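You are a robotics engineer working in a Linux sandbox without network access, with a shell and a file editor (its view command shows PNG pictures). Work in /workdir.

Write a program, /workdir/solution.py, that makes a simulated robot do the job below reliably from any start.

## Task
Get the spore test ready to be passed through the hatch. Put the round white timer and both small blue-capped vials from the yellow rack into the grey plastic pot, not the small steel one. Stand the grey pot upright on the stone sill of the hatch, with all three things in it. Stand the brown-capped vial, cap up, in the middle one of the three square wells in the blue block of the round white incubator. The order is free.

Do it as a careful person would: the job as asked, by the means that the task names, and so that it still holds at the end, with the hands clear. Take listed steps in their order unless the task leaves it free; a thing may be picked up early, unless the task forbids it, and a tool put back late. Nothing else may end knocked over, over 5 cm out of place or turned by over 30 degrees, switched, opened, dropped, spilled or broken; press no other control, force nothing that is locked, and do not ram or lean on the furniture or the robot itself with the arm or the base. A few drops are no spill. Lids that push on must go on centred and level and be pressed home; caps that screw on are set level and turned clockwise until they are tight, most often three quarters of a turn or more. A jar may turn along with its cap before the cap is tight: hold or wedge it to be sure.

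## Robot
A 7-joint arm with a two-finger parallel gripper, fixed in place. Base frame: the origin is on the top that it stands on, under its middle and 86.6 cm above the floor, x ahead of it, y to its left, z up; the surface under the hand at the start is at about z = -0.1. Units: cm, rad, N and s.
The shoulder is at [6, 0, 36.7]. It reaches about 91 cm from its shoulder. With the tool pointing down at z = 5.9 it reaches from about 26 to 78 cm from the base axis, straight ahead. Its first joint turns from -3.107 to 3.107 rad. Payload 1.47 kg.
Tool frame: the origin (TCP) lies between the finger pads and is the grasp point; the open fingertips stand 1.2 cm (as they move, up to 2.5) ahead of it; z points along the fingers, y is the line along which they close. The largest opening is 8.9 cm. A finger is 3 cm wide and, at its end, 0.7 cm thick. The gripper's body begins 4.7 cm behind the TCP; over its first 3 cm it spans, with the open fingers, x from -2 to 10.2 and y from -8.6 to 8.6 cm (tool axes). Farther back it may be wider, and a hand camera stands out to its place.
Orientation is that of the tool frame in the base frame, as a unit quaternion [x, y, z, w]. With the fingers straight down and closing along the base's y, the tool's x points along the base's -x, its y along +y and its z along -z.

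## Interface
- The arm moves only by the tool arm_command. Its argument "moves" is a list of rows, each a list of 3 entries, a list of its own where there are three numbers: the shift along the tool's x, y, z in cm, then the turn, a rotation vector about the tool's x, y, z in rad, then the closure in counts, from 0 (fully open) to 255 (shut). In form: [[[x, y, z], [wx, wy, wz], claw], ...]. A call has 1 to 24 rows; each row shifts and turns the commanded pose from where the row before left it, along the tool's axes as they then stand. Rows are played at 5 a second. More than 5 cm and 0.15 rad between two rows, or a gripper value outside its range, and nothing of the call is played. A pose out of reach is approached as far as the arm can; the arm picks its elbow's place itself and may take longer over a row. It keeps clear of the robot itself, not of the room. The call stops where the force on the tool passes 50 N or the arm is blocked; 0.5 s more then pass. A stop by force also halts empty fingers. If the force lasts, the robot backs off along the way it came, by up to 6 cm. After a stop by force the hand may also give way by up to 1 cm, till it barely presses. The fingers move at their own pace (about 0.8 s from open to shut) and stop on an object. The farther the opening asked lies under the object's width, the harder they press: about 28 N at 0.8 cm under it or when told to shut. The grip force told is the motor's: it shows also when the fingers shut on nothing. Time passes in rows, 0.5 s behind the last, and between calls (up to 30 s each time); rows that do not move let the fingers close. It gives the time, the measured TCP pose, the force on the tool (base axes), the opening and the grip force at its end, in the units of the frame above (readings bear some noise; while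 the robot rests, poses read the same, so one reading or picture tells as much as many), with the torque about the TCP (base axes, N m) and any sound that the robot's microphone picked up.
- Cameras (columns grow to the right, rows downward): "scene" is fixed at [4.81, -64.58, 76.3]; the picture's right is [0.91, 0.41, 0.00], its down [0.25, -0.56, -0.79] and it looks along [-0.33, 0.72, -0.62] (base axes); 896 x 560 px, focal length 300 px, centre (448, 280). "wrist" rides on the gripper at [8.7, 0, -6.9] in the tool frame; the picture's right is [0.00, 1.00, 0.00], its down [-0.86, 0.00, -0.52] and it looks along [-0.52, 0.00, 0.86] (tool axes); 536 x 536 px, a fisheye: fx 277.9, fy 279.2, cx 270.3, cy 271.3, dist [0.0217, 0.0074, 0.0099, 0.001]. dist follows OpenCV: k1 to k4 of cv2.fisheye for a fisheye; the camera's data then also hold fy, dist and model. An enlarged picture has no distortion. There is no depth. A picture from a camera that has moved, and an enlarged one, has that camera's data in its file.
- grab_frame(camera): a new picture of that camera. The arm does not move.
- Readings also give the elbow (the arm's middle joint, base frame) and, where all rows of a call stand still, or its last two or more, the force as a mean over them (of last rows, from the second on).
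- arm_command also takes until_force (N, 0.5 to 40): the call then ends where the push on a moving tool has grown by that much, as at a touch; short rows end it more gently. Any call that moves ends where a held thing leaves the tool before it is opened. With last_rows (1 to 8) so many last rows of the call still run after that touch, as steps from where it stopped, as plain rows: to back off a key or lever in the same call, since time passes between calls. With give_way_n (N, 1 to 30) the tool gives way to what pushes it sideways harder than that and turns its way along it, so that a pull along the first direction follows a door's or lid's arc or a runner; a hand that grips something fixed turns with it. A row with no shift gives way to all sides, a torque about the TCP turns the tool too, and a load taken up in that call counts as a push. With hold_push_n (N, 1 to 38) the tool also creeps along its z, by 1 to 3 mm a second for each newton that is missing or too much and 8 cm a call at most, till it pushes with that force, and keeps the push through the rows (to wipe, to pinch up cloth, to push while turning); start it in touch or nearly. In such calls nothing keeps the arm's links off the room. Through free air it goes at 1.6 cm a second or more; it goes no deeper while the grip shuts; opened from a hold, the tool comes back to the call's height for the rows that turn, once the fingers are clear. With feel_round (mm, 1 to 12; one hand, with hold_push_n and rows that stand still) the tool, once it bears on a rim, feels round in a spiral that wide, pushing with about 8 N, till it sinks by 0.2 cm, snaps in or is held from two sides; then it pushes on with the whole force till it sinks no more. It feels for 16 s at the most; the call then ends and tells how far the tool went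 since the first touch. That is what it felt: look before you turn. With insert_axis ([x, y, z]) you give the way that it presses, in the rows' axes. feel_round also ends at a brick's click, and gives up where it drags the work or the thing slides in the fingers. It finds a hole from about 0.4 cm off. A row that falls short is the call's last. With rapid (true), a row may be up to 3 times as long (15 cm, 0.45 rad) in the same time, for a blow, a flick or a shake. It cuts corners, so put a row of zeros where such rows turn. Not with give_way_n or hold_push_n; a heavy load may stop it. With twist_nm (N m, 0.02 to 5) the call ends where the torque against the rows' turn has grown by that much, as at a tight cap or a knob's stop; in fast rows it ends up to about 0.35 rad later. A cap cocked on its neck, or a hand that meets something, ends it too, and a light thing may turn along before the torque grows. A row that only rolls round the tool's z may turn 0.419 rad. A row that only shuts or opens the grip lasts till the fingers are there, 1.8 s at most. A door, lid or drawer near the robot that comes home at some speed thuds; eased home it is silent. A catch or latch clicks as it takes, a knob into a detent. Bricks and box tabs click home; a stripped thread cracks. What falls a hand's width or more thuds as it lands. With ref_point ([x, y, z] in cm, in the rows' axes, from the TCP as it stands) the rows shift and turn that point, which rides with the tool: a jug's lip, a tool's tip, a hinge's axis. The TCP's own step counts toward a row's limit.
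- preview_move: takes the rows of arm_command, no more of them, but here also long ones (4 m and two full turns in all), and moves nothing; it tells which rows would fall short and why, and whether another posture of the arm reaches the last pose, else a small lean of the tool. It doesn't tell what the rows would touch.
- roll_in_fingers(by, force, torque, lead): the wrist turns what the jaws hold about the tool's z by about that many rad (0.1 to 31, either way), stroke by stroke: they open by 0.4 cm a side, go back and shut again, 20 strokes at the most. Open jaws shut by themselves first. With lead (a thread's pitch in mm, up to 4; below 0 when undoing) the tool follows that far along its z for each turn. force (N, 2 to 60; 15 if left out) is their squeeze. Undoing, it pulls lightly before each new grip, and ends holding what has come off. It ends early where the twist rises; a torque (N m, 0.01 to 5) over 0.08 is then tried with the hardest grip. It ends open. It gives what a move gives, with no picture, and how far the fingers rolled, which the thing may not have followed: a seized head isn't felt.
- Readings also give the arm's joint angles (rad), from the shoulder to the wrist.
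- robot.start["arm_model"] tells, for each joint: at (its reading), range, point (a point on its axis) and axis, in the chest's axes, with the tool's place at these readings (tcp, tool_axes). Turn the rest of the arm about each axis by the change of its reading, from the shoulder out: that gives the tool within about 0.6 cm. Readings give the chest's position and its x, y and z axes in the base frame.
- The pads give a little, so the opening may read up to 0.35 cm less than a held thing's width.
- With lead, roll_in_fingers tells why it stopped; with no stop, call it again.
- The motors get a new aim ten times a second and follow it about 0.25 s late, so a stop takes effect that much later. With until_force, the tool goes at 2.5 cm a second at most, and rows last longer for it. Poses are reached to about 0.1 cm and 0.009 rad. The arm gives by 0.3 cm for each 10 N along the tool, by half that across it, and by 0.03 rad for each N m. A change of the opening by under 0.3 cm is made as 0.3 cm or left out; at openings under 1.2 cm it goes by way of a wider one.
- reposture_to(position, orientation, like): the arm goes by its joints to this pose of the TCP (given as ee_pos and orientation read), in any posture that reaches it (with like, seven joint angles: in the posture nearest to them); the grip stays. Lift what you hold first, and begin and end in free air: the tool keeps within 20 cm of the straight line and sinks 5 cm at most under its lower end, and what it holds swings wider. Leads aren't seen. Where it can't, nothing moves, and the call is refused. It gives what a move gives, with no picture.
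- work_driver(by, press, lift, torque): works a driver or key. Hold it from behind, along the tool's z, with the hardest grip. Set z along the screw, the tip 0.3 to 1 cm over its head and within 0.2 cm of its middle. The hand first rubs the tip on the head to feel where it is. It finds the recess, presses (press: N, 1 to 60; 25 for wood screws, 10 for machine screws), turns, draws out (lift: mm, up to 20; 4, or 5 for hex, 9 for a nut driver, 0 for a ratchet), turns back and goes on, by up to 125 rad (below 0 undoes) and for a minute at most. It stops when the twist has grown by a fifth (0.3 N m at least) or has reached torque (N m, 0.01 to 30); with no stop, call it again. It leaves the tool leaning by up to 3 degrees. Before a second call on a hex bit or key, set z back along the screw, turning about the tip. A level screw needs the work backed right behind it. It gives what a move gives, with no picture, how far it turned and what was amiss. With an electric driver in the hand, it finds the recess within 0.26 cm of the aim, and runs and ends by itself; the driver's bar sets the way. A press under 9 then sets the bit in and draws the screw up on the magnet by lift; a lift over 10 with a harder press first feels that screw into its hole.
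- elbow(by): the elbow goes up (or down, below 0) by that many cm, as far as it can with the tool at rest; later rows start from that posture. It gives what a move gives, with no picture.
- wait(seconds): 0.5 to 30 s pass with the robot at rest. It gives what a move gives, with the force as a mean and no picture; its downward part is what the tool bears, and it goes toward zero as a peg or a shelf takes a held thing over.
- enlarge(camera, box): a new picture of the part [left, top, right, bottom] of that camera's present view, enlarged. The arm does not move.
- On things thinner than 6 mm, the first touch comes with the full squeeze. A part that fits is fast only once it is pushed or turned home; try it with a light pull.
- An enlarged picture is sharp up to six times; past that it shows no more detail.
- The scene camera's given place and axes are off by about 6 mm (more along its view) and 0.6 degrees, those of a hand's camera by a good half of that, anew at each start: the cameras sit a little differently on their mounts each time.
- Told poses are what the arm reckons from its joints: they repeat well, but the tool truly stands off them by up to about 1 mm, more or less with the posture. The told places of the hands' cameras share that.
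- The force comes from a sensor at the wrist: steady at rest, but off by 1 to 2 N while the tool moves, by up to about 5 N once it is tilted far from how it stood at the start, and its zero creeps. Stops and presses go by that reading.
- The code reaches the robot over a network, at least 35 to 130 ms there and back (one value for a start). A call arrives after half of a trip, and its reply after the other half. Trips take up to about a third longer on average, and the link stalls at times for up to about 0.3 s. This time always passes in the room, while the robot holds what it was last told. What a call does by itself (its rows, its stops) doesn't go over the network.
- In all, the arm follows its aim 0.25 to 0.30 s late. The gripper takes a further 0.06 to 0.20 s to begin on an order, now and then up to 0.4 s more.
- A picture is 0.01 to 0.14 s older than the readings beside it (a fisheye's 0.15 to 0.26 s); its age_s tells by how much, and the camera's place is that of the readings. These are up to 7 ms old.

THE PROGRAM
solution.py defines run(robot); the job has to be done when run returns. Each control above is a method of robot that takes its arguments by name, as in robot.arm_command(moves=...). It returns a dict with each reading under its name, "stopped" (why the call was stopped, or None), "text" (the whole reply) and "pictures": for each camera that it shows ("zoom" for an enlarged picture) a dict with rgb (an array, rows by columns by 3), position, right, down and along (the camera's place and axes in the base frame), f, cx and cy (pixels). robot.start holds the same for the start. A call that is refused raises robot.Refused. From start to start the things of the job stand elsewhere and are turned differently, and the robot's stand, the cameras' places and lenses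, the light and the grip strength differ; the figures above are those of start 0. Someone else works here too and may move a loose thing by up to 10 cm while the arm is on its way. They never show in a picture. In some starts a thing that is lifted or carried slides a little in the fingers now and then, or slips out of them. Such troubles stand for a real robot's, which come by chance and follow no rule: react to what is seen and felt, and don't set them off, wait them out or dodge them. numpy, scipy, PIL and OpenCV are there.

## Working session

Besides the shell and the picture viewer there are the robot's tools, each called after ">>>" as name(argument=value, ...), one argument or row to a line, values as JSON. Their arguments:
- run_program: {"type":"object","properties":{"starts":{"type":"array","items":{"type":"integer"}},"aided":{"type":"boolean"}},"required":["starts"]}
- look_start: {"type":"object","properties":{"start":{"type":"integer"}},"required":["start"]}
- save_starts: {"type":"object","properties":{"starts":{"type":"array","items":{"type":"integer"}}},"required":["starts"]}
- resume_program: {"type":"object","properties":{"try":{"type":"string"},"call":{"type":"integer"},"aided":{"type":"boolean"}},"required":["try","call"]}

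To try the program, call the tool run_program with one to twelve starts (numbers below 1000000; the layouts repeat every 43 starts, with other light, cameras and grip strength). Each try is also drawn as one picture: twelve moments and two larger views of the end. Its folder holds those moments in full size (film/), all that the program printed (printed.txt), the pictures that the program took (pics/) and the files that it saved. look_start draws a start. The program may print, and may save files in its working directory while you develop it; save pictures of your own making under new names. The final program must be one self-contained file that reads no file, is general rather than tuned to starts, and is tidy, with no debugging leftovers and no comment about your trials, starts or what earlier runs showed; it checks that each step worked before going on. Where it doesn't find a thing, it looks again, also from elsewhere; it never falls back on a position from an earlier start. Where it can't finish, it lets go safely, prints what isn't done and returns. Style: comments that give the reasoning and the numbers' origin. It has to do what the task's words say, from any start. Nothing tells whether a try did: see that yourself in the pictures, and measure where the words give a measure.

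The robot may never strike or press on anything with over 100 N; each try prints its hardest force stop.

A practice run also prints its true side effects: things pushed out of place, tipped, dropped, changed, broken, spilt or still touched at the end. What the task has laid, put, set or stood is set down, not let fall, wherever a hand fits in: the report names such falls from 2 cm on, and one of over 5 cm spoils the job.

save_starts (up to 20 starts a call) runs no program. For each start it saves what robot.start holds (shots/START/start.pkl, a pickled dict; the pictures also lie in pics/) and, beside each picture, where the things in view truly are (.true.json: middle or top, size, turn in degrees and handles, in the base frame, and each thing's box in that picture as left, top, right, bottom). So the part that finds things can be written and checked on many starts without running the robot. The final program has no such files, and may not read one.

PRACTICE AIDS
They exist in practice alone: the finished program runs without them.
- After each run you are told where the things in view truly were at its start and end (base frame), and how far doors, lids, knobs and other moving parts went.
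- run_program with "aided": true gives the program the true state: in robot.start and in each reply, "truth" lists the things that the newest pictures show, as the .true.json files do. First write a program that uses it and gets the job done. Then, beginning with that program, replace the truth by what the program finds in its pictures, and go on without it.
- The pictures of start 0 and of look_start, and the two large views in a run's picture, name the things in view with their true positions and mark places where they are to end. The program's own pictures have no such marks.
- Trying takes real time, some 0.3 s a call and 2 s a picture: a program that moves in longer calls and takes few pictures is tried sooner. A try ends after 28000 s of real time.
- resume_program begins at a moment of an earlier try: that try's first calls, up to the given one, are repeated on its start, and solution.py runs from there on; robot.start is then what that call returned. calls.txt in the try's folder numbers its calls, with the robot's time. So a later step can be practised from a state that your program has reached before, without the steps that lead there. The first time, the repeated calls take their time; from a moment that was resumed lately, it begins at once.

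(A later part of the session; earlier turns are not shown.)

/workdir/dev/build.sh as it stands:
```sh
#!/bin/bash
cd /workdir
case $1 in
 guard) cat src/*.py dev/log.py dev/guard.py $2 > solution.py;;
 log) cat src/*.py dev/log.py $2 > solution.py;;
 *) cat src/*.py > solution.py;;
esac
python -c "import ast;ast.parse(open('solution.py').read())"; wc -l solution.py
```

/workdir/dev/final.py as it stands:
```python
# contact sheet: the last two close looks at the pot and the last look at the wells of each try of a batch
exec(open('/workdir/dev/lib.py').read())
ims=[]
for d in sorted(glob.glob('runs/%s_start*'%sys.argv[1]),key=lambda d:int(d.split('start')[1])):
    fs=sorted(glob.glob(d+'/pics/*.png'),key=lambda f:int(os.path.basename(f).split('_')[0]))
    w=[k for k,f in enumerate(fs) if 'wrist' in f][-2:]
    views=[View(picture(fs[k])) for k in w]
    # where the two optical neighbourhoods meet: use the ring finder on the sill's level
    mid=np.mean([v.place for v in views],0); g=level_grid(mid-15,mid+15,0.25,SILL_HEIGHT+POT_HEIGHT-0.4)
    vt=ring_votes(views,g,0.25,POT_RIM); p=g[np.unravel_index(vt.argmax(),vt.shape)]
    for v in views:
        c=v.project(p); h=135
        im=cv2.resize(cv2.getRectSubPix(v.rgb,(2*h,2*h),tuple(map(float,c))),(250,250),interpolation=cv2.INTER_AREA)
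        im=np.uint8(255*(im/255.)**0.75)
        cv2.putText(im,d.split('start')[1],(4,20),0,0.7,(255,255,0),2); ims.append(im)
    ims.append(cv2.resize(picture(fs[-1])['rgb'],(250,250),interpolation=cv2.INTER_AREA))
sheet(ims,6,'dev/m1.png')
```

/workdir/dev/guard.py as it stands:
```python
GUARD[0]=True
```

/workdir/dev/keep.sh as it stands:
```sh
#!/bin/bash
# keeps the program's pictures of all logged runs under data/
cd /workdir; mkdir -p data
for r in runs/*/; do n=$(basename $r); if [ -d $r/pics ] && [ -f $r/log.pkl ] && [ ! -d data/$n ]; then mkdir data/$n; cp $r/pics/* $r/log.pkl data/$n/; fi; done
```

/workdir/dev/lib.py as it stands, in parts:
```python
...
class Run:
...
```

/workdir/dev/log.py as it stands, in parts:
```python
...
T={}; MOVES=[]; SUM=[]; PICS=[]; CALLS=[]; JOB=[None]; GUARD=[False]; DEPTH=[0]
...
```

```bash
cd /workdir && dev/keep.sh; sed -n 196,210p runs/032_start12/calls.txt | cut -c1-220; echo; sed -n 318,328p runs/032_start7/calls.txt | cut -c1-200; echo; sed -n 462,476p runs/032_start7/calls.txt | cut -c1-200; cat dev/log.py | head -90; cat dev/lib.py
```

```text
196 378.0 s wait
197 378.1 s grab_frame
198 379.2 s arm_command
199 384.6 s arm_command
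200 387.2 s arm_command
201 388.3 s wait
202 388.4 s grab_frame
203 390.3 s arm_command
204 391.3 s arm_command
205 393.1 s arm_command
206 395.4 s reposture_to
207 397.4 s arm_command
208 400.0 s arm_command
209 401.7 s reposture_to
210 402.9 s arm_command

318 603.3 s grab_frame
319 604.4 s arm_command
320 609.7 s arm_command
321 612.5 s arm_command
322 613.5 s wait
323 613.6 s grab_frame
324 615.4 s arm_command
325 616.1 s arm_command
326 618.0 s arm_command
327 620.2 s arm_command
328 622.8 s arm_command

462 871.4 s wait
463 871.4 s enlarge
464 872.5 s arm_command
465 875.6 s arm_command
466 876.6 s wait
467 876.7 s enlarge
468 878.1 s arm_command
469 878.9 s arm_command
470 880.7 s arm_command
471 882.9 s reposture_to
472 884.6 s reposture_to
473 886.7 s arm_command
474 888.9 s arm_command
475 890.9 s reposture_to
476 892.5 s arm_command

# ---- development harness: logs pictures, finder calls and truth
import pickle, time, sys, copy
np.set_printoptions(precision=2,suppress=True,linewidth=200)
BLUE=['blue-capped control spore vial','blue-capped processed spore vial']; BROWN='brown-capped processed spore vial'
NAMES={'grey pot':['drip pot'],'timer':['kitchen timer'],'steel pot':['gallipot'],'blue-capped vial':BLUE,'brown-capped vial':[BROWN],'incubator':['incubator middle well']}
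T={}; MOVES=[]; SUM=[]; PICS=[]; CALLS=[]; JOB=[None]; GUARD=[False]; DEPTH=[0]
def stack(k=2):
    f=sys._getframe(k); out=[]
    while f and len(out)<9: out.append(f.f_code.co_name); f=f.f_back
    return out
class Log:
    def __init__(s,robot):
        s._r=robot; s.start=robot.start; s.Refused=robot.Refused; s.n=0; s.clock=0
        T.update({t['name']:t for t in robot.start.get('truth') or []})
    def __getattr__(s,n):
        def f(**k):
            try: r=getattr(s._r,n)(**k)
            except s.Refused as e:
                MOVES.append(dict(n=s.n,name=n,args=k,refused=str(e))); SUM.append('R%d'%s.n); raise
            if 'joint angles' in r: MOVES.append(dict(n=s.n+1,name=n,args=k,**{x:r.get(x) for x in ('joint angles','ee_pos','orientation','stopped','ft_force','opening','clock','text')}))
            if n=='reposture_to' and not r['stopped'] and np.abs(np.subtract(r['joint angles'],k['like'])).max()>0.4: print('   POSTURE off',s.n+1,np.subtract(r['joint angles'],k['like']))
            s.n+=1; s.clock=r.get('clock',s.clock); J=JOB[0]
            if J and J.held: s.busy=[J.held]+J.riders
            for t in r.get('truth') or []:
                o=T.get(t['name'])
                if o and 'centre' in t and t['name']!='dial':
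                    d=np.linalg.norm(np.subtract(t['centre'],o['centre']))
                    if d>1.0 and not ('vial' in t['name'] and 'rack' not in t['name'] and t['tilt']<30) and not ('blue' in t['name'] and np.hypot(*np.subtract(t['centre'],T['drip pot']['centre'])[:2])<6) and not any(t['name'] in NAMES[x.name] for x in s.busy): print('   ! %s moved %.1f t=%s call %d'%(t['name'],d,s.clock,s.n),t['centre'],t['tilt'])
                T[t['name']]=dict(t,n=s.n)
            if J and not J.held and r.get('pictures'): s.busy=[]
            snd=[l for l in r['text'].split('\n') if 'sound' in l]
            if (r.get('stopped') and 'as was asked' not in r['stopped']) or snd: print('   [%s] call %d t=%s'%(n,s.n,s.clock),(r['stopped'] or '')[:50],r.get('ft_force'),snd)
            return r
        return f
    busy=[]
def ser(o):
    if isinstance(o,View): return ('view',getattr(o,'index',None),o.place.copy(),o.axes.copy())
    if isinstance(o,type): return ('type',o.__name__)
    if isinstance(o,(Thing,Block,Rack,Hatch)): return ('obj',type(o).__name__,copy.deepcopy(vars(o)))
    if isinstance(o,list): return ('list',[ser(x) for x in o])
    if hasattr(o,'__self__'): return ('dist',ser(o.__self__))
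    if callable(o): return ('closure',{k:copy.deepcopy(c.cell_contents) for k,c in zip(o.__code__.co_freevars,o.__closure__)})
    return ('raw',copy.deepcopy(o))
def tru(kind,n):
    t=T[n]
    if kind is Block: return Block(np.array(t['top'],float),np.radians(t['yaw']))
    c=np.array(t['centre'],float)
    if kind is Timer and 'dial' in T and t['tilt']>8 and T['dial'].get('n')==t.get('n'):
        a=unit(T['dial']['centre']-c); return kind(c-1.75*a,a)
    if t['tilt']>30 and issubclass(kind,Vial):
        a=heading(np.radians(t['yaw'])); return kind(c-2.8*a,a)
    c[2]=t['foot_top_z'][0]; return kind(c)
def nearest(kind,p):
    c=[(n,tru(kind,n)) for n in NAMES[kind.name] if n in T]
    return min(c,key=lambda x:np.linalg.norm(x[1].middle-p)) if c else (None,None)
def guard(name,a,r,who):
    if not T or name in ('find_rack',): return r
    if name=='find_spots':
        if a[1]=='purple': return r
        kind=BlueVial if a[1]=='blue' else BrownVial; add=[]
        for n in NAMES[kind.name]:
            if n in T and not any(np.linalg.norm(p-T[n]['centre'])<3.5 for _,p in r[:WANTED[kind]+3]): print('  MISS spot',n[:16],len(CALLS)-1); add.append((9,tru(kind,n).cap))
        return add+r if GUARD[0] else r
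    kind,near,reach,tol={'find_block':lambda:(Block,0*UP,999,0.8),'find_standing':lambda:(a[0],0*UP,999,0.8),'find_timer':lambda:(Timer,0*UP,999,0.8),'fit_vial':lambda:(a[0],a[2],4.5,0.35),'find_near':lambda:(type(a[0]),a[0].middle,2.0,0.7 if isinstance(a[0],Pot) else 0.45)}[name]()
    n,t=nearest(kind,near)
    if t is None: return r
    if np.linalg.norm(t.middle-near)>reach: t=None
    if (t is None)!=(r is None) or (t and np.linalg.norm(t.middle-r.middle)>tol):
        print('  MISS',name[:8],who,n[:14],len(CALLS)-1,'none' if r is None else 'ghost' if t is None else r.middle-t.middle)
        if GUARD[0]: return t
    return r
def spy(name):
    f0=globals()[name]
    def f(*a):
        DEPTH[0]+=1
        try: r=f0(*a)
        finally: DEPTH[0]-=1
        if DEPTH[0]: return r
        st=stack(); CALLS.append(dict(name=name,args=[ser(x) for x in a],result=ser(r),truth=dict(T),stack=st,n=JOB[0].robot.n))
        return guard(name,a,r,st[1] if st[0]=='confirm' else '')
    globals()[name]=f
for _n in ('find_rack','find_block','find_standing','find_timer','find_spots','fit_vial','find_near'): spy(_n)
def wrap_job():
    take0,view0,go0=Job.take,Eyes.view,Job.let_go
    def take(s,thing,grip,way):
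        take0(s,thing,grip,way); SUM.append('%s %.2f'%(thing.name[:5],s.hand.opening))
    def let_go(s,o):
        SUM.append('dz%.2f;'%(s.in_hand().foot[2]-s.held.foot[2])); go0(s,o)
    def view(s,picture,screens):
import sys,os,glob,json,pickle,time,copy
os.chdir('/workdir')
for _f in sorted(glob.glob('src/*.py')): exec(compile(open(_f).read(),_f,'exec'))
np.set_printoptions(precision=2,suppress=True,linewidth=180)
LAY=pickle.load(open('dev/layouts.pkl','rb'))
BLUE=['blue-capped control spore vial','blue-capped processed spore vial']; BROWN='brown-capped processed spore vial'
NAMES={'grey pot':['drip pot'],'timer':['kitchen timer'],'steel pot':['gallipot'],'blue-capped vial':BLUE,'brown-capped vial':[BROWN],'incubator':['incubator middle well']}
SHORT={BLUE[0]:'ctl',BLUE[1]:'blu',BROWN:'brn','drip pot':'pot','kitchen timer':'tim','gallipot':'stl','incubator middle well':'blk'}
def start(i): return pickle.load(open(f'shots/{i}/start.pkl','rb'))
def picture(png):
    P=json.load(open(png[:-4]+'.json')); P['rgb']=np.ascontiguousarray(cv2.imread(png)[...,::-1]); return P
def sheet(ims,cols,out='dev/m1.png',scale=1.0):
    ims=[np.dstack([i]*3) if i.ndim==2 else i for i in ims]
    h=max(i.shape[0] for i in ims); w=max(i.shape[1] for i in ims); rows=(len(ims)+cols-1)//cols
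    M=np.zeros((rows*h,cols*w,3),np.uint8)
    for k,i in enumerate(ims): M[k//cols*h:k//cols*h+i.shape[0],k%cols*w:k%cols*w+i.shape[1]]=np.clip(i,0,255)
    if scale!=1: M=cv2.resize(M,None,fx=scale,fy=scale,interpolation=cv2.INTER_AREA if scale<1 else cv2.INTER_CUBIC)
    cv2.imwrite(out,M[...,::-1])
RUNS=sorted(glob.glob('data/*'))
class Run:
    def __init__(s,d):
        if not os.path.isdir(d): d=glob.glob('data/*'+d)[-1]
        s.dir=d; s.name=os.path.basename(d).replace('start',''); L=pickle.load(open(d+'/log.pkl','rb')); s.moves=L.get('moves'); s.pics,s.calls,s.fix=L['pics'],L['calls'],L['fix']
        s.files=sorted(f for f in glob.glob(d+'/*.png') if not os.path.basename(f).startswith('000')); s.cache={}; s.hatch=s.de(L['hatch'])
        s.files.sort(key=lambda f:int(os.path.basename(f).split('_')[0]))
    def view(s,k):
        if k not in s.cache:
            p=s.pics[k]; place,axes=p['pose']
            v=s.cache[k]=View(picture(s.files[k]),s.fix,[place+x@axes.T for x in hand_screens(p['opening'])]+p['screens']); v.index=k
        return s.cache[k]
    def de(s,o):
        t=o[0]
        if t=='view':
            v=s.view(o[1]); v.place,v.axes=o[2],o[3]; return v
        if t=='type': return globals()[o[1]]
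        if t=='obj':
            x=object.__new__(globals()[o[1]]); vars(x).update(copy.deepcopy(o[2])); return x
        if t=='list': return [s.de(x) for x in o[1]]
        if t=='dist': return s.de(o[1]).distance
        if t=='closure':
            c=o[1]
            if 'top' in c: return post(c['top'],c['radius'])
            return lambda p: corner_distance(np.abs((p-c['origin'])@c['axes']-c['middle'])-c['half'])
        return o[1]
    def args(s,c):
        if len(s.cache)>30: s.cache.clear()
        return [s.de(a) for a in c['args']]
def tru(T,kind,n):
    t=T[n]
    if kind is Block: return Block(np.array(t['top'],float),np.radians(t['yaw']))
    c=np.array(t['centre'],float)
    if kind is Timer and 'dial' in T and t['tilt']>8:
        a=unit(T['dial']['centre']-c); return kind(c-1.75*a,a)
    if issubclass(kind,Vial):
        a=heading(np.radians(t['yaw'])) if t['tilt']>70 else UP; return kind(c-2.8*a,a)
    c[2]=t['foot_top_z'][0]; return kind(c)
def nearest(T,kind,p):
    c=[(n,tru(T,kind,n)) for n in NAMES[kind.name] if n in T]
    return min(c,key=lambda x:np.linalg.norm(x[1].middle-p)) if c else (None,None)
def crop(v,middle,size,out=400,pts=None,cols=None,img=None,text=None):
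    c=v.project(middle); r=np.abs(v.project(middle+size/2*np.vstack([v.axes.T,-v.axes.T])[[0,1,3,4]])-c).max(); s=out/(2*r)
    M=np.array([[s,0,out/2-s*c[0]],[0,s,out/2-s*c[1]]]); im=cv2.warpAffine(v.rgb if img is None else img,M,(out,out),flags=cv2.INTER_CUBIC)
    if pts is not None and len(pts):
        for k,p in enumerate(v.project(pts)@M[:,:2].T+M[:,2]): cv2.circle(im,(int(round(p[0])),int(round(p[1]))),1,(255,0,0) if cols is None else cols[k],-1)
    if text: cv2.putText(im,text,(2,12),0,0.4,(0,255,0),1,cv2.LINE_AA)
    return im
def share(): return RUNS[int(sys.argv[1])::int(sys.argv[2])] if len(sys.argv)>2 else RUNS
```

View /workdir/runs/032_start12/film.png

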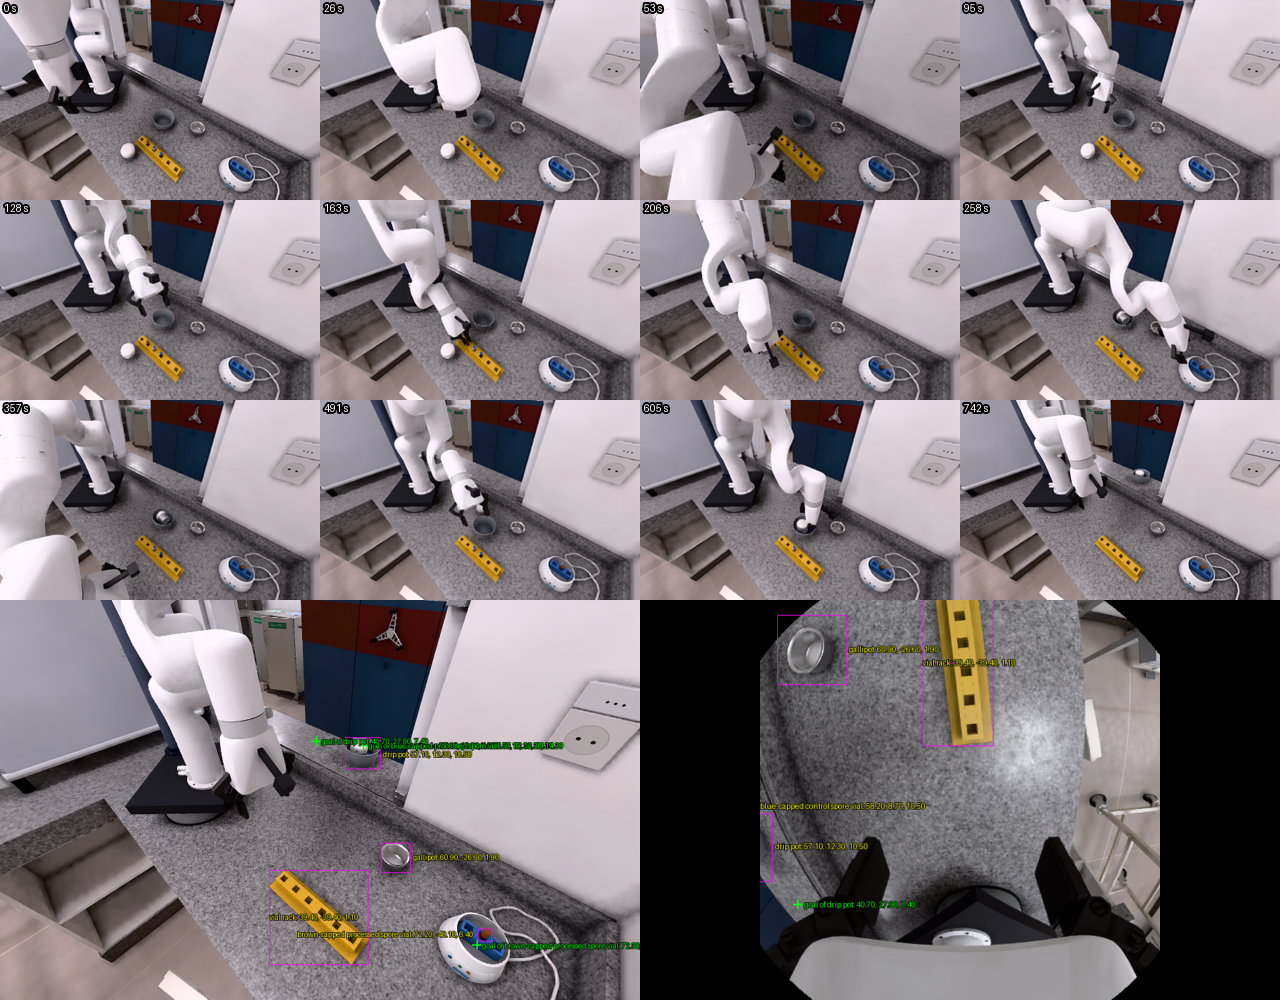

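```bash
cd /workdir && cat > /tmp/q.py <<'E'
exec(open('/workdir/dev/lib.py').read())
for name,ns in (('032_start12',range(198,209)),('032_start7',list(range(319,329))+list(range(464,474)))):
    R=Run('data/'+name); print(name)
    for m in R.moves:
        if m['n'] in ns and 'ee_pos' in m:
            ax=Rotation.from_quat(m['orientation']).as_matrix()
            print(m['n'],m['name'][:7],np.array(m['ee_pos']),'z',ax[:,2],'open',m['opening'],'F',m['ft_force'],'to',np.array(m['args'].get('position',[])),(m['stopped'] or '')[:30])
    last=None
    for c in R.calls:
        if min(ns)-4<=c['n']<=max(ns)+25 and c['n']!=last:
            last=c['n']; T=c['truth']; print(' ',c['n'],[(k[:7],T[k]['centre'],T[k]['tilt']) for k in ('drip pot','kitchen timer','dial') if k in T and 'centre' in T[k]])
E
OMP_NUM_THREADS=1 python /tmp/q.py
```

```text
032_start12
198 arm_com [ 43.35 -20.07  12.72] z [-0.   -0.01 -1.  ] open 6.8 F [-0.1, -0.5, 0.0] to [] 
199 arm_com [ 43.35 -20.06   6.9 ] z [-0. -0. -1.] open 6.8 F [-0.1, -0.4, 0.1] to [] 
200 arm_com [ 43.35 -20.06   4.58] z [ 0.   -0.01 -1.  ] open 6.8 F [-0.5, -0.9, 0.5] to [] 
201 wait [ 43.34 -20.04   4.56] z [-0.   -0.01 -1.  ] open 6.8 F [-0.4, -0.7, 0.2] to [] 
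203 arm_com [ 43.34 -20.03   4.57] z [-0. -0. -1.] open 6.12 F [-0.1, -0.4, 0.0] to [] 
204 arm_com [ 43.38 -20.11   5.07] z [ 0.   -0.01 -1.  ] open 6.12 F [-0.2, -0.2, -1.6] to [] 
205 arm_com [ 43.34 -20.05  11.11] z [-0.   -0.01 -1.  ] open 6.12 F [-0.1, -0.6, -1.7] to [] 
206 repostu [38.13 -9.   14.17] z [ 0. -0. -1.] open 2.4 F [-0.2, -0.5, 0.1] to [38.18 -8.97 14.11] the held thing left the tool; 
207 arm_com [38.13 -9.01 14.16] z [ 0. -0. -1.] open 6.75 F [-0.2, -0.4, 0.1] to [] 
208 arm_com [38.14 -8.94 22.18] z [ 0. -0. -1.] open 6.75 F [0.0, -0.4, -0.1] to [] Traceback (most recent call last):
  File "/tmp/q.py", line 11, in <module>
    last=c['n']; T=c['truth']; print(' ',c['n'],[(k[:7],T[k]['centre'],T[k]['tilt']) for k in ('drip pot','kitchen timer','dial') if k in T and 'centre' in T[k]])
                                                                       ~~~~^^^^^^^^
KeyError: 'tilt'
```

```bash
cd /workdir && sed -i "s/T\[k\]\['tilt'\]/T[k].get('tilt')/" /tmp/q.py && OMP_NUM_THREADS=1 python /tmp/q.py | tail -n +11 | cut -c1-170
```

```text
208 arm_com [38.14 -8.94 22.18] z [ 0. -0. -1.] open 6.75 F [0.0, -0.4, -0.1] to [] 
  197 [('drip po', [42.9, -20.2, 2.7], 0), ('kitchen', [43.6, -20.3, 3.1], 90), ('dial', [41.9, -17.7, 3.1], None)]
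  202 [('drip po', [43.0, -20.1, 2.7], 0), ('kitchen', [43.4, -20.4, 3.1], 90), ('dial', [41.7, -17.9, 3.1], None)]
  229 [('drip po', [43.3, -25.7, 2.7], 0), ('kitchen', [42.4, -12.0, 1.4], 0), ('dial', [42.4, -12.0, 4.4], None)]
032_start7
319 arm_com [47.39 11.29 10.73] z [ 0.48 -0.19 -0.85] open 7.99 F [0.4, 0.7, -0.2] to [] 
320 arm_com [50.2  10.15  5.76] z [ 0.48 -0.19 -0.85] open 7.99 F [0.8, 0.5, 0.0] to [] 
321 arm_com [51.34  9.67  3.77] z [ 0.48 -0.19 -0.85] open 7.99 F [0.7, 0.5, -0.2] to [] 
322 wait [51.33  9.67  3.76] z [ 0.48 -0.19 -0.85] open 7.99 F [0.7, 0.6, -0.2] to [] 
324 arm_com [51.31  9.67  3.75] z [ 0.48 -0.19 -0.85] open 6.12 F [0.6, 0.2, -0.1] to [] 
325 arm_com [51.27  9.65  4.28] z [ 0.48 -0.19 -0.86] open 6.12 F [0.7, 0.2, -2.6] to [] 
326 arm_com [51.31  9.73 10.4 ] z [ 0.48 -0.19 -0.85] open 3.72 F [0.6, 0.4, 0.1] to [] stopped in row 6: the held thi
327 arm_com [51.3   9.73 10.39] z [ 0.48 -0.19 -0.85] open 6.79 F [0.8, 0.3, 0.0] to [] 
328 arm_com [47.35 11.25 17.21] z [ 0.48 -0.19 -0.85] open 6.77 F [0.4, 0.3, -0.1] to [] 
464 arm_com [55.97 -9.32 12.91] z [ 0.55 -0.14 -0.82] open 3.0 F [0.8, 0.4, -0.4] to [] 
465 arm_com [56.02 -9.39  6.99] z [ 0.55 -0.14 -0.82] open 3.0 F [0.5, 0.5, -0.7] to [] 
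466 wait [55.99 -9.39  6.97] z [ 0.55 -0.14 -0.83] open 3.0 F [0.5, 0.4, -0.2] to [] 
468 arm_com [55.99 -9.39  6.97] z [ 0.55 -0.14 -0.83] open 1.15 F [0.4, 0.3, -0.2] to [] 
469 arm_com [55.96 -9.38  7.58] z [ 0.55 -0.14 -0.83] open 1.15 F [1.0, 0.5, 0.0] to [] 
470 arm_com [55.88 -9.36 13.56] z [ 0.55 -0.14 -0.83] open 1.15 F [0.7, 0.5, -0.2] to [] 
471 repostu [61.11 -3.38 21.74] z [ 0.25  0.01 -0.97] open 1.15 F [0.7, 0.0, -0.1] to [61.1  -3.37 21.68] 
472 repostu [58.1  -0.13 19.3 ] z [ 0.26  0.15 -0.95] open 0.6 F [1.6, 1.0, -0.4] to [41.54 16.09 14.68] the held thing left the tool; 
473 arm_com [58.18 -0.2  19.39] z [ 0.26  0.15 -0.95] open 1.61 F [0.9, 0.2, -0.5] to [] 
  318 [('drip po', [38.6, 13.9, 2.6], 0), ('kitchen', [52.3, 9.3, 2.7], 90), ('dial', [49.5, 10.4, 2.7], None)]
  323 [('drip po', [38.6, 13.9, 2.6], 0), ('kitchen', [52.3, 9.3, 2.7], 90), ('dial', [49.5, 10.4, 2.7], None)]
  349 [('drip po', [38.6, 13.9, 2.6], 0), ('kitchen', [52.0, 9.4, 2.7], 90), ('dial', [49.2, 10.5, 2.7], None)]
  357 [('drip po', [38.6, 13.9, 2.6], 0), ('kitchen', [52.0, 9.4, 2.7], 90), ('dial', [49.2, 10.5, 2.7], None)]
  363 [('drip po', [38.6, 13.9, 2.6], 0), ('kitchen', [52.0, 9.4, 2.7], 90), ('dial', [49.2, 10.5, 2.7], None)]
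  375 [('drip po', [38.6, 13.9, 2.6], 0), ('kitchen', [52.0, 9.4, 2.7], 90), ('dial', [49.2, 10.5, 2.7], None)]
  385 [('drip po', [38.6, 13.9, 2.6], 0), ('kitchen', [52.0, 9.4, 2.7], 90), ('dial', [49.2, 10.5, 2.7], None)]
  399 [('drip po', [38.6, 13.9, 2.6], 0), ('kitchen', [52.0, 9.4, 2.7], 90), ('dial', [49.2, 10.5, 2.7], None)]
  411 [('drip po', [38.6, 13.9, 2.6], 0), ('kitchen', [52.0, 9.4, 2.7], 90), ('dial', [49.2, 10.5, 2.7], None)]
  416 [('drip po', [38.6, 13.9, 2.6], 0), ('kitchen', [52.0, 9.4, 2.7], 90), ('dial', [49.2, 10.5, 2.7], None)]
  421 [('drip po', [38.6, 13.9, 2.6], 0), ('kitchen', [52.0, 9.4, 2.7], 90), ('dial', [49.2, 10.5, 2.7], None)]
  436 [('drip po', [38.6, 13.9, 2.6], 0), ('kitchen', [55.1, 2.1, 1.3], 0), ('dial', [55.1, 2.1, 4.3], None)]
  441 [('drip po', [38.6, 13.9, 2.6], 0), ('kitchen', [55.1, 2.1, 1.3], 0), ('dial', [55.1, 2.1, 4.3], None)]
  445 [('drip po', [38.6, 13.9, 2.6], 0), ('kitchen', [55.1, 2.1, 1.3], 0), ('dial', [55.1, 2.1, 4.3], None)]
  451 [('drip po', [38.6, 13.9, 2.6], 0), ('kitchen', [37.6, 13.4, 9.6], 0), ('dial', [37.5, 13.4, 12.7], None)]
  458 [('drip po', [38.6, 13.9, 2.6], 0), ('kitchen', [37.6, 13.4, 1.7], 0), ('dial', [37.6, 13.4, 4.7], None)]
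  463 [('drip po', [38.6, 13.9, 2.6], 0), ('kitchen', [37.6, 13.4, 1.7], 0), ('dial', [37.6, 13.4, 4.7], None)]
  467 [('drip po', [38.6, 13.9, 2.6], 0), ('kitchen', [37.6, 13.4, 1.7], 0), ('dial', [37.6, 13.4, 4.7], None)]
  495 [('drip po', [38.6, 13.9, 2.6], 0), ('kitchen', [37.6, 13.4, 1.7], 0), ('dial', [37.6, 13.4, 4.7], None)]
```

```bash
cd /workdir && dev/build.sh && awk 'length>116' solution.py; grep -n -i -E "debug|inject|truth|open\(|pickle|FAULTS" solution.py; python -m pyflakes solution.py 2>/dev/null; cp solution.py /tmp/final_v2.py; md5sum solution.py
```

```text
1731 solution.py
1431:Goal = namedtuple("Goal", "foot cost axis rests", defaults=(0, UP, True))
19afd514a8df131901a2868512fb7990  solution.py
```

>>> run_program(
  starts=[96,97,98,99,100,101,102,103,104,105,106,107],
)

```text
start 96: the program ran to its end; ended at 406 s after 247 calls; force stops 0; side effects: none; picture: runs/033_start96/film.png
truly, at the start (base frame, cm): kitchen timer middle [16.3, -15.1, 1.3], turned -138.0 degrees; drip pot middle [41.3, -6.1, 2.6], turned 102.0 degrees; blue-capped control spore vial middle [38.9, -32.4, 3.0], turned -43.0 degrees; blue-capped processed spore vial middle [41.9, -35.3, 3.0], turned -43.0 degrees; hatch sill top [41.4, 33.4, 7.4], turned -43.0 degrees; brown-capped processed spore vial middle [35.8, -29.5, 3.0], turned -43.0 degrees; incubator middle well top [73.3, -42.5, 3.6], turned -43.0 degrees
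truly, at the end (base frame, cm): kitchen timer middle [57.1, 18.0, 9.5], turned -132.0 degrees; drip pot middle [58.0, 17.2, 10.4], turned 53.0 degrees; blue-capped control spore vial middle [61.4, 14.5, 10.6], turned 52.0 degrees; blue-capped processed spore vial middle [58.8, 12.9, 10.6], turned -144.0 degrees; hatch sill top [41.4, 33.4, 7.4], turned -43.0 degrees; brown-capped processed spore vial middle [73.3, -42.5, 6.4], turned -28.0 degrees; incubator middle well top [73.3, -42.5, 3.6], turned -43.0 degrees; vial rack middle [40.4, -33.8, 1.1], turned -43.0 degrees; gallipot middle [61.9, -21.0, 1.8], turned -43.0 degrees
truly, parts that move: dial turns from 0 (shut) to 355 (open) degrees: 0 at the start, 0 to 0.3 on the way, 0 at the end

start 97: the program ran to its end; ended at 407 s after 241 calls; force stops 0; side effects: none; picture: runs/033_start97/film.png
truly, at the start (base frame, cm): kitchen timer middle [23.9, -26.4, 0.8], turned -36.0 degrees; drip pot middle [33.7, -16.4, 2.1], turned 166.0 degrees; blue-capped control spore vial middle [37.0, -42.1, 2.5], turned -43.0 degrees; blue-capped processed spore vial middle [40.1, -44.9, 2.5], turned -43.0 degrees; hatch sill top [39.4, 23.8, 6.9], turned -43.0 degrees; brown-capped processed spore vial middle [34.0, -39.2, 2.5], turned -43.0 degrees; incubator middle well top [71.5, -52.1, 3.1], turned -43.0 degrees; dial middle [23.9, -26.4, 3.9], turned to 0.0 degrees (shut 0.0, open 355.0); vial rack middle [38.6, -43.5, 0.6], turned -43.0 degrees; gallipot middle [60.0, -30.6, 1.3], turned -43.0 degrees
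truly, at the end (base frame, cm): kitchen timer middle [56.1, 8.9, 9.0], turned -89.0 degrees; drip pot middle [55.5, 7.7, 9.9], turned 84.0 degrees; hatch sill top [39.4, 23.8, 6.9], turned -43.0 degrees; brown-capped processed spore vial middle [71.4, -52.0, 5.9], turned -26.0 degrees; incubator middle well top [71.5, -52.1, 3.1], turned -43.0 degrees; vial rack middle [38.6, -43.5, 0.6], turned -43.0 degrees; gallipot middle [60.0, -30.6, 1.3], turned -43.0 degrees
truly, parts that move: dial turns from 0 (shut) to 355 (open) degrees: 0 at the start, 0 to 0.1 on the way, 0.1 at the end; sealer jaw turns from 0 (shut) to 36 (open) degrees: 36 at the start, 36 to 36 on the way, 36 at the end

start 98: the program ran to its end; ended at 407 s after 234 calls; force stops 0; side effects: none; picture: runs/033_start98/film.png
truly, at the start (base frame, cm): kitchen timer middle [26.0, -38.4, 1.4], turned 159.0 degrees; drip pot middle [43.0, -20.7, 2.7], turned -68.0 degrees; blue-capped control spore vial middle [37.9, -37.9, 3.0], turned -43.0 degrees; blue-capped processed spore vial middle [41.0, -40.8, 3.0], turned -43.0 degrees; hatch sill top [40.7, 27.9, 7.4], turned -43.0 degrees; brown-capped processed spore vial middle [34.8, -35.1, 3.0], turned -43.0 degrees; incubator middle well top [72.3, -48.2, 3.6], turned -43.0 degrees; dial middle [26.0, -38.4, 4.4], turned to 0.0 degrees (shut 0.0, open 355.0); vial rack middle [39.4, -39.4, 1.1], turned -43.0 degrees
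truly, at the end (base frame, cm): kitchen timer middle [55.7, 13.0, 9.6], turned 174.0 degrees; drip pot middle [56.8, 12.0, 10.5], turned -82.0 degrees; blue-capped processed spore vial middle [58.1, 7.9, 10.6], turned -80.0 degrees; hatch sill top [40.7, 27.9, 7.4], turned -43.0 degrees; brown-capped processed spore vial middle [72.2, -48.1, 6.4], turned -28.0 degrees; incubator middle well top [72.3, -48.2, 3.6], turned -43.0 degrees; vial rack middle [39.4, -39.4, 1.1], turned -43.0 degrees; gallipot middle [60.9, -26.6, 1.9], turned -43.0 degrees
truly, parts that move: dial turns from 0 (shut) to 355 (open) degrees: 0 at the start, 0 to 0 on the way, 0 at the end; sealer jaw turns from 0 (shut) to 36 (open) degrees: 36 at the start, 36 to 36 on the way, 36 at the end

start 99: the program ran to its end; ended at 395 s after 241 calls; force stops 0; side effects: none; picture: runs/033_start99/film.png
truly, at the start (base frame, cm): kitchen timer middle [27.3, 7.5, 1.3], turned 22.0 degrees; drip pot middle [43.9, 10.6, 2.6], turned -166.0 degrees; blue-capped control spore vial middle [59.1, -2.3, 3.0], turned 7.0 degrees; blue-capped processed spore vial middle [63.3, -1.8, 3.0], turned 7.0 degrees; hatch sill top [10.7, 42.4, 7.4], turned 7.0 degrees; brown-capped processed spore vial middle [55.0, -2.8, 3.0], turned 7.0 degrees; incubator middle well top [89.1, 17.4, 3.6], turned 7.0 degrees; dial middle [27.3, 7.5, 4.3], turned to 0.0 degrees (shut 0.0, open 355.0); vial rack middle [61.2, -2.0, 1.1], turned 7.0 degrees; gallipot middle [65.4, 22.6, 1.8], turned 7.0 degrees
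truly, at the end (base frame, cm): kitchen timer middle [31.4, 45.0, 9.5], turned -40.0 degrees; drip pot middle [32.7, 44.5, 10.4], turned 148.0 degrees; blue-capped control spore vial middle [35.7, 44.0, 8.3], turned -7.0 degrees; blue-capped processed spore vial middle [34.4, 43.0, 10.6], turned -53.0 degrees; hatch sill top [10.7, 42.4, 7.4], turned 7.0 degrees; brown-capped processed spore vial middle [89.1, 17.4, 6.4], turned 42.0 degrees; incubator middle well top [89.1, 17.4, 3.6], turned 7.0 degrees; vial rack middle [61.2, -2.0, 1.1], turned 7.0 degrees; gallipot middle [65.4, 22.6, 1.8], turned 7.0 degrees
truly, parts that move: dial turns from 0 (shut) to 355 (open) degrees: 0 at the start, 0 to 0 on the way, 0 at the end; sealer jaw turns from 0 (shut) to 36 (open) degrees: 36 at the start, 36 to 36 on the way, 36 at the end

start 100: the program ran to its end; ended at 392 s after 238 calls; force stops 0; side effects: none; picture: runs/033_start100/film.png
truly, at the start (base frame, cm): kitchen timer middle [20.9, -5.3, 1.0], turned 163.0 degrees; drip pot middle [49.1, -7.1, 2.3], turned -130.0 degrees; blue-capped control spore vial middle [39.3, -35.4, 2.6], turned -39.0 degrees; blue-capped processed spore vial middle [42.6, -38.1, 2.6], turned -39.0 degrees; hatch sill top [37.8, 30.4, 7.0], turned -39.0 degrees; brown-capped processed spore vial middle [36.1, -32.8, 2.6], turned -39.0 degrees; incubator middle well top [74.3, -43.4, 3.2], turned -39.0 degrees; vial rack middle [41.0, -36.7, 0.7], turned -39.0 degrees; dial middle [20.9, -5.3, 4.0], turned to 0.0 degrees (shut 0.0, open 355.0); gallipot middle [61.6, -22.6, 1.5], turned -39.0 degrees
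truly, at the end (base frame, cm): kitchen timer middle [53.7, 16.9, 9.2], turned 135.0 degrees; drip pot middle [54.7, 16.0, 10.1], turned -142.0 degrees; hatch sill top [37.8, 30.4, 7.0], turned -39.0 degrees; brown-capped processed spore vial middle [74.2, -43.4, 6.0], turned -24.0 degrees; incubator middle well top [74.3, -43.4, 3.2], turned -39.0 degrees; vial rack middle [41.0, -36.7, 0.7], turned -39.0 degrees; gallipot middle [61.6, -22.6, 1.5], turned -39.0 degrees
truly, parts that move: dial turns from 0 (shut) to 355 (open) degrees: 0 at the start, 0 to 0.1 on the way, 0.1 at the end

start 101: the program ran to its end; ended at 419 s after 243 calls; force stops 0; side effects: none; picture: runs/033_start101/film.png
truly, at the start (base frame, cm): kitchen timer middle [8.6, -20.2, 1.3], turned 41.0 degrees; drip pot middle [51.0, -19.1, 2.6], turned 154.0 degrees; blue-capped control spore vial middle [42.0, -36.1, 3.0], turned -43.0 degrees; blue-capped processed spore vial middle [45.0, -39.0, 3.0], turned -43.0 degrees; hatch sill top [45.1, 29.7, 7.4], turned -43.0 degrees; brown-capped processed spore vial middle [38.9, -33.2, 3.0], turned -43.0 degrees; incubator middle well top [76.3, -46.5, 3.6], turned -43.0 degrees; hatch right bolt middle [65.9, -5.4, 56.9], slid to 0.0 (shut 0.0, open 4.0)
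truly, at the end (base frame, cm): drip pot middle [61.1, 13.7, 10.4], turned 150.0 degrees; hatch sill top [45.1, 29.7, 7.4], turned -43.0 degrees; brown-capped processed spore vial middle [76.1, -46.5, 6.4], turned -28.0 degrees; incubator middle well top [76.3, -46.5, 3.6], turned -43.0 degrees; vial rack middle [43.5, -37.5, 1.1], turned -43.0 degrees; gallipot middle [65.1, -24.9, 1.8], turned -43.0 degrees
truly, parts that move: hatch right bolt slides from 0 (shut) to 40 (open) mm: 0 at the start, 0 to 0 on the way, 0 at the end; dial turns from 0 (shut) to 355 (open) degrees: 0 at the start, 0 to 1.3 on the way, 0.9 at the end

start 102: the program ran to its end; ended at 404 s after 243 calls; force stops 0; side effects: none; picture: runs/033_start102/film.png
truly, at the start (base frame, cm): kitchen timer middle [23.0, 18.0, 0.9], turned -21.0 degrees; drip pot middle [51.0, 26.5, 2.2], turned -180.0 degrees; blue-capped control spore vial middle [57.6, 1.0, 2.6], turned 0.0 degrees; blue-capped processed spore vial middle [61.8, 0.9, 2.6], turned 0.0 degrees; hatch sill top [15.0, 51.2, 7.0], turned 0.0 degrees; brown-capped processed spore vial middle [53.4, 1.0, 2.6], turned 0.0 degrees; incubator middle well top [89.8, 16.8, 3.2], turned 0.0 degrees; hatch right bolt middle [54.1, 39.8, 56.5], slid to 0.0 (shut 0.0, open 4.0); dial middle [23.0, 18.0, 4.0], turned to 0.0 degrees (shut 0.0, open 355.0); vial rack middle [59.7, 1.0, 0.7], turned 0.0 degrees
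truly, at the end (base frame, cm): drip pot middle [37.0, 50.4, 10.0], turned 166.0 degrees; hatch sill top [15.0, 51.2, 7.0], turned 0.0 degrees; brown-capped processed spore vial middle [89.8, 16.7, 6.0], turned 15.0 degrees; incubator middle well top [89.8, 16.8, 3.2], turned 0.0 degrees; vial rack middle [59.7, 1.0, 0.7], turned 0.0 degrees; gallipot middle [66.8, 24.9, 1.4], turned 0.0 degrees
truly, parts that move: hatch right bolt slides from 0 (shut) to 40 (open) mm: 0 at the start, 0 to 0 on the way, 0 at the end; dial turns from 0 (shut) to 355 (open) degrees: 0 at the start, 0 to 0 on the way, 0 at the end; sealer jaw turns from 0 (shut) to 36 (open) degrees: 36 at the start, 36 to 36 on the way, 36 at the end

start 103: the program ran to its end; ended at 390 s after 238 calls; force stops 0; side effects: none; picture: runs/033_start103/film.png
truly, at the start (base frame, cm): kitchen timer middle [26.5, -43.3, 1.0], turned -11.0 degrees; drip pot middle [31.8, -10.1, 2.3], turned -34.0 degrees; blue-capped control spore vial middle [39.0, -41.3, 2.7], turned -47.0 degrees; blue-capped processed spore vial middle [41.9, -44.3, 2.7], turned -47.0 degrees; hatch sill top [45.8, 24.3, 7.1], turned -47.0 degrees; brown-capped processed spore vial middle [36.1, -38.2, 2.7], turned -47.0 degrees; incubator middle well top [72.7, -53.6, 3.3], turned -47.0 degrees; hatch right bolt middle [64.6, -12.0, 56.5], slid to 0.0 (shut 0.0, open 4.0); gallipot middle [62.7, -31.4, 1.5], turned -47.0 degrees; vial rack middle [40.4, -42.8, 0.8], turned -47.0 degrees; dial middle [26.5, -43.3, 4.0], turned to 0.0 degrees (shut 0.0, open 355.0)
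truly, at the end (base frame, cm): kitchen timer middle [59.5, 8.7, 9.2], turned 7.0 degrees; drip pot middle [60.4, 7.7, 10.1], turned -45.0 degrees; hatch sill top [45.8, 24.3, 7.1], turned -47.0 degrees; brown-capped processed spore vial middle [72.7, -53.6, 6.1], turned 161.0 degrees; incubator middle well top [72.7, -53.6, 3.3], turned -47.0 degrees; vial rack middle [40.4, -42.8, 0.8], turned -47.0 degrees; gallipot middle [62.7, -31.4, 1.5], turned -47.0 degrees
truly, parts that move: hatch right bolt slides from 0 (shut) to 40 (open) mm: 0 at the start, 0 to 0 on the way, 0 at the end; dial turns from 0 (shut) to 355 (open) degrees: 0 at the start, 0 to 0.1 on the way, 0.1 at the end; sealer jaw turns from 0 (shut) to 36 (open) degrees: 36 at the start, 36 to 36 on the way, 36 at the end

start 104: the program ran to its end; ended at 397 s after 235 calls; force stops 0; side effects: none; picture: runs/033_start104/film.png
truly, at the start (base frame, cm): kitchen timer middle [23.6, 2.3, 1.6], turned -143.0 degrees; drip pot middle [26.7, 16.8, 2.9], turned 145.0 degrees; blue-capped control spore vial middle [55.2, -0.3, 3.3], turned 0.0 degrees; blue-capped processed spore vial middle [59.4, -0.2, 3.3], turned 0.0 degrees; brown-capped processed spore vial middle [51.0, -0.3, 3.3], turned 0.0 degrees; incubator middle well top [87.2, 15.9, 3.9], turned 0.0 degrees; vial rack middle [57.3, -0.2, 1.4], turned 0.0 degrees; dial middle [23.6, 2.3, 4.6], turned to 0.0 degrees (shut 0.0, open 355.0); gallipot middle [64.2, 23.8, 2.1], turned 0.0 degrees
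truly, at the end (base frame, cm): drip pot middle [34.1, 48.7, 10.7], turned 136.0 degrees; hatch sill top [12.1, 49.5, 7.7], turned 0.0 degrees; brown-capped processed spore vial middle [87.3, 15.8, 6.7], turned 15.0 degrees; incubator middle well top [87.2, 15.9, 3.9], turned 0.0 degrees; vial rack middle [57.3, -0.2, 1.4], turned 0.0 degrees; gallipot middle [64.2, 23.8, 2.1], turned 0.0 degrees
truly, parts that move: dial turns from 0 (shut) to 355 (open) degrees: 0 at the start, 0 to 0.2 on the way, 0.1 at the end; sealer jaw turns from 0 (shut) to 36 (open) degrees: 36 at the start, 36 to 36 on the way, 36 at the end

start 105: the program ran to its end; ended at 581 s after 338 calls; force stops 0; side effects: none; picture: runs/033_start105/film.png
truly, at the start (base frame, cm): kitchen timer middle [16.0, -13.9, 0.9], turned -68.0 degrees; drip pot middle [43.5, -14.9, 2.2], turned -155.0 degrees; blue-capped control spore vial middle [36.3, -44.8, 2.5], turned -49.0 degrees; blue-capped processed spore vial middle [39.0, -47.9, 2.5], turned -49.0 degrees; hatch sill top [45.7, 20.4, 6.9], turned -49.0 degrees; brown-capped processed spore vial middle [33.5, -41.6, 2.5], turned -49.0 degrees; incubator middle well top [69.4, -58.4, 3.1], turned -49.0 degrees; dial middle [16.0, -13.9, 3.9], turned to 0.0 degrees (shut 0.0, open 355.0)
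truly, at the end (base frame, cm): drip pot middle [59.3, 3.7, 10.0], turned -144.0 degrees; blue-capped processed spore vial middle [61.5, 2.7, 8.5], turned -178.0 degrees; hatch sill top [45.7, 20.4, 6.9], turned -49.0 degrees; brown-capped processed spore vial middle [69.5, -58.5, 5.9], turned -32.0 degrees; incubator middle well top [69.4, -58.4, 3.1], turned -49.0 degrees; vial rack middle [37.7, -46.4, 0.6], turned -49.0 degrees; gallipot middle [60.3, -35.8, 1.4], turned -49.0 degrees
truly, parts that move: dial turns from 0 (shut) to 355 (open) degrees: 0 at the start, 0 to 0.7 on the way, 0.2 at the end
Looking again: a move didn't get there (the held thing left the tool; the commanded pose is now the measured one).

start 106: the program ran to its end; ended at 400 s after 235 calls; force stops 0; side effects: none; picture: runs/033_start106/film.png
truly, at the start (base frame, cm): kitchen timer middle [13.3, -24.9, 1.4], turned 25.0 degrees; drip pot middle [33.9, -0.8, 2.7], turned 70.0 degrees; blue-capped control spore vial middle [34.7, -38.0, 3.1], turned -46.0 degrees; blue-capped processed spore vial middle [37.6, -41.0, 3.1], turned -46.0 degrees; hatch sill top [41.2, 27.6, 7.5], turned -46.0 degrees; brown-capped processed spore vial middle [31.8, -34.9, 3.1], turned -46.0 degrees; incubator middle well top [68.4, -50.1, 3.7], turned -46.0 degrees; dial middle [13.3, -24.9, 4.4], turned to 0.0 degrees (shut 0.0, open 355.0); vial rack middle [36.1, -39.5, 1.2], turned -46.0 degrees
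truly, at the end (base frame, cm): kitchen timer middle [55.1, 11.6, 9.6], turned 68.0 degrees; drip pot middle [56.3, 10.9, 10.5], turned 68.0 degrees; blue-capped control spore vial middle [57.5, 7.6, 10.5], turned 74.0 degrees; blue-capped processed spore vial middle [59.3, 10.6, 8.4], turned -8.0 degrees; hatch sill top [41.2, 27.6, 7.5], turned -46.0 degrees; brown-capped processed spore vial middle [68.3, -50.2, 6.5], turned -29.0 degrees; incubator middle well top [68.4, -50.1, 3.7], turned -46.0 degrees; vial rack middle [36.1, -39.5, 1.2], turned -46.0 degrees; gallipot middle [58.3, -28.0, 1.9], turned -46.0 degrees
truly, parts that move: dial turns from 0 (shut) to 355 (open) degrees: 0 at the start, 0 to 0.1 on the way, 0.1 at the end; sealer jaw turns from 0 (shut) to 36 (open) degrees: 36 at the start, 36 to 36 on the way, 36 at the end

start 107: the program ran to its end; ended at 386 s after 241 calls; force stops 0; side effects: none; picture: runs/033_start107/film.png
truly, at the start (base frame, cm): kitchen timer middle [21.2, 3.5, 1.7], turned -150.0 degrees; drip pot middle [39.4, -20.1, 3.0], turned -49.0 degrees; blue-capped control spore vial middle [40.8, -38.3, 3.3], turned -44.0 degrees; blue-capped processed spore vial middle [43.8, -41.2, 3.3], turned -44.0 degrees; hatch sill top [45.2, 27.5, 7.7], turned -44.0 degrees; brown-capped processed spore vial middle [37.8, -35.3, 3.3], turned -44.0 degrees; incubator middle well top [74.9, -49.3, 3.9], turned -44.0 degrees; vial rack middle [42.3, -39.8, 1.4], turned -44.0 degrees; dial middle [21.2, 3.5, 4.7], turned to 0.0 degrees (shut 0.0, open 355.0); gallipot middle [64.1, -27.5, 2.2], turned -44.0 degrees
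truly, at the end (base frame, cm): drip pot middle [60.8, 11.4, 10.8], turned -64.0 degrees; blue-capped processed spore vial middle [63.1, 11.1, 9.4], turned -50.0 degrees; hatch sill top [45.2, 27.5, 7.7], turned -44.0 degrees; brown-capped processed spore vial middle [74.8, -49.3, 6.7], turned -30.0 degrees; incubator middle well top [74.9, -49.3, 3.9], turned -44.0 degrees; vial rack middle [42.3, -39.8, 1.4], turned -44.0 degrees; gallipot middle [64.1, -27.5, 2.2], turned -44.0 degrees
truly, parts that move: dial turns from 0 (shut) to 355 (open) degrees: 0 at the start, 0 to 0 on the way, 0 at the end
```

```bash
cd /workdir && OMP_NUM_THREADS=1 python dev/final.py 033
```

```text
(no output)
```

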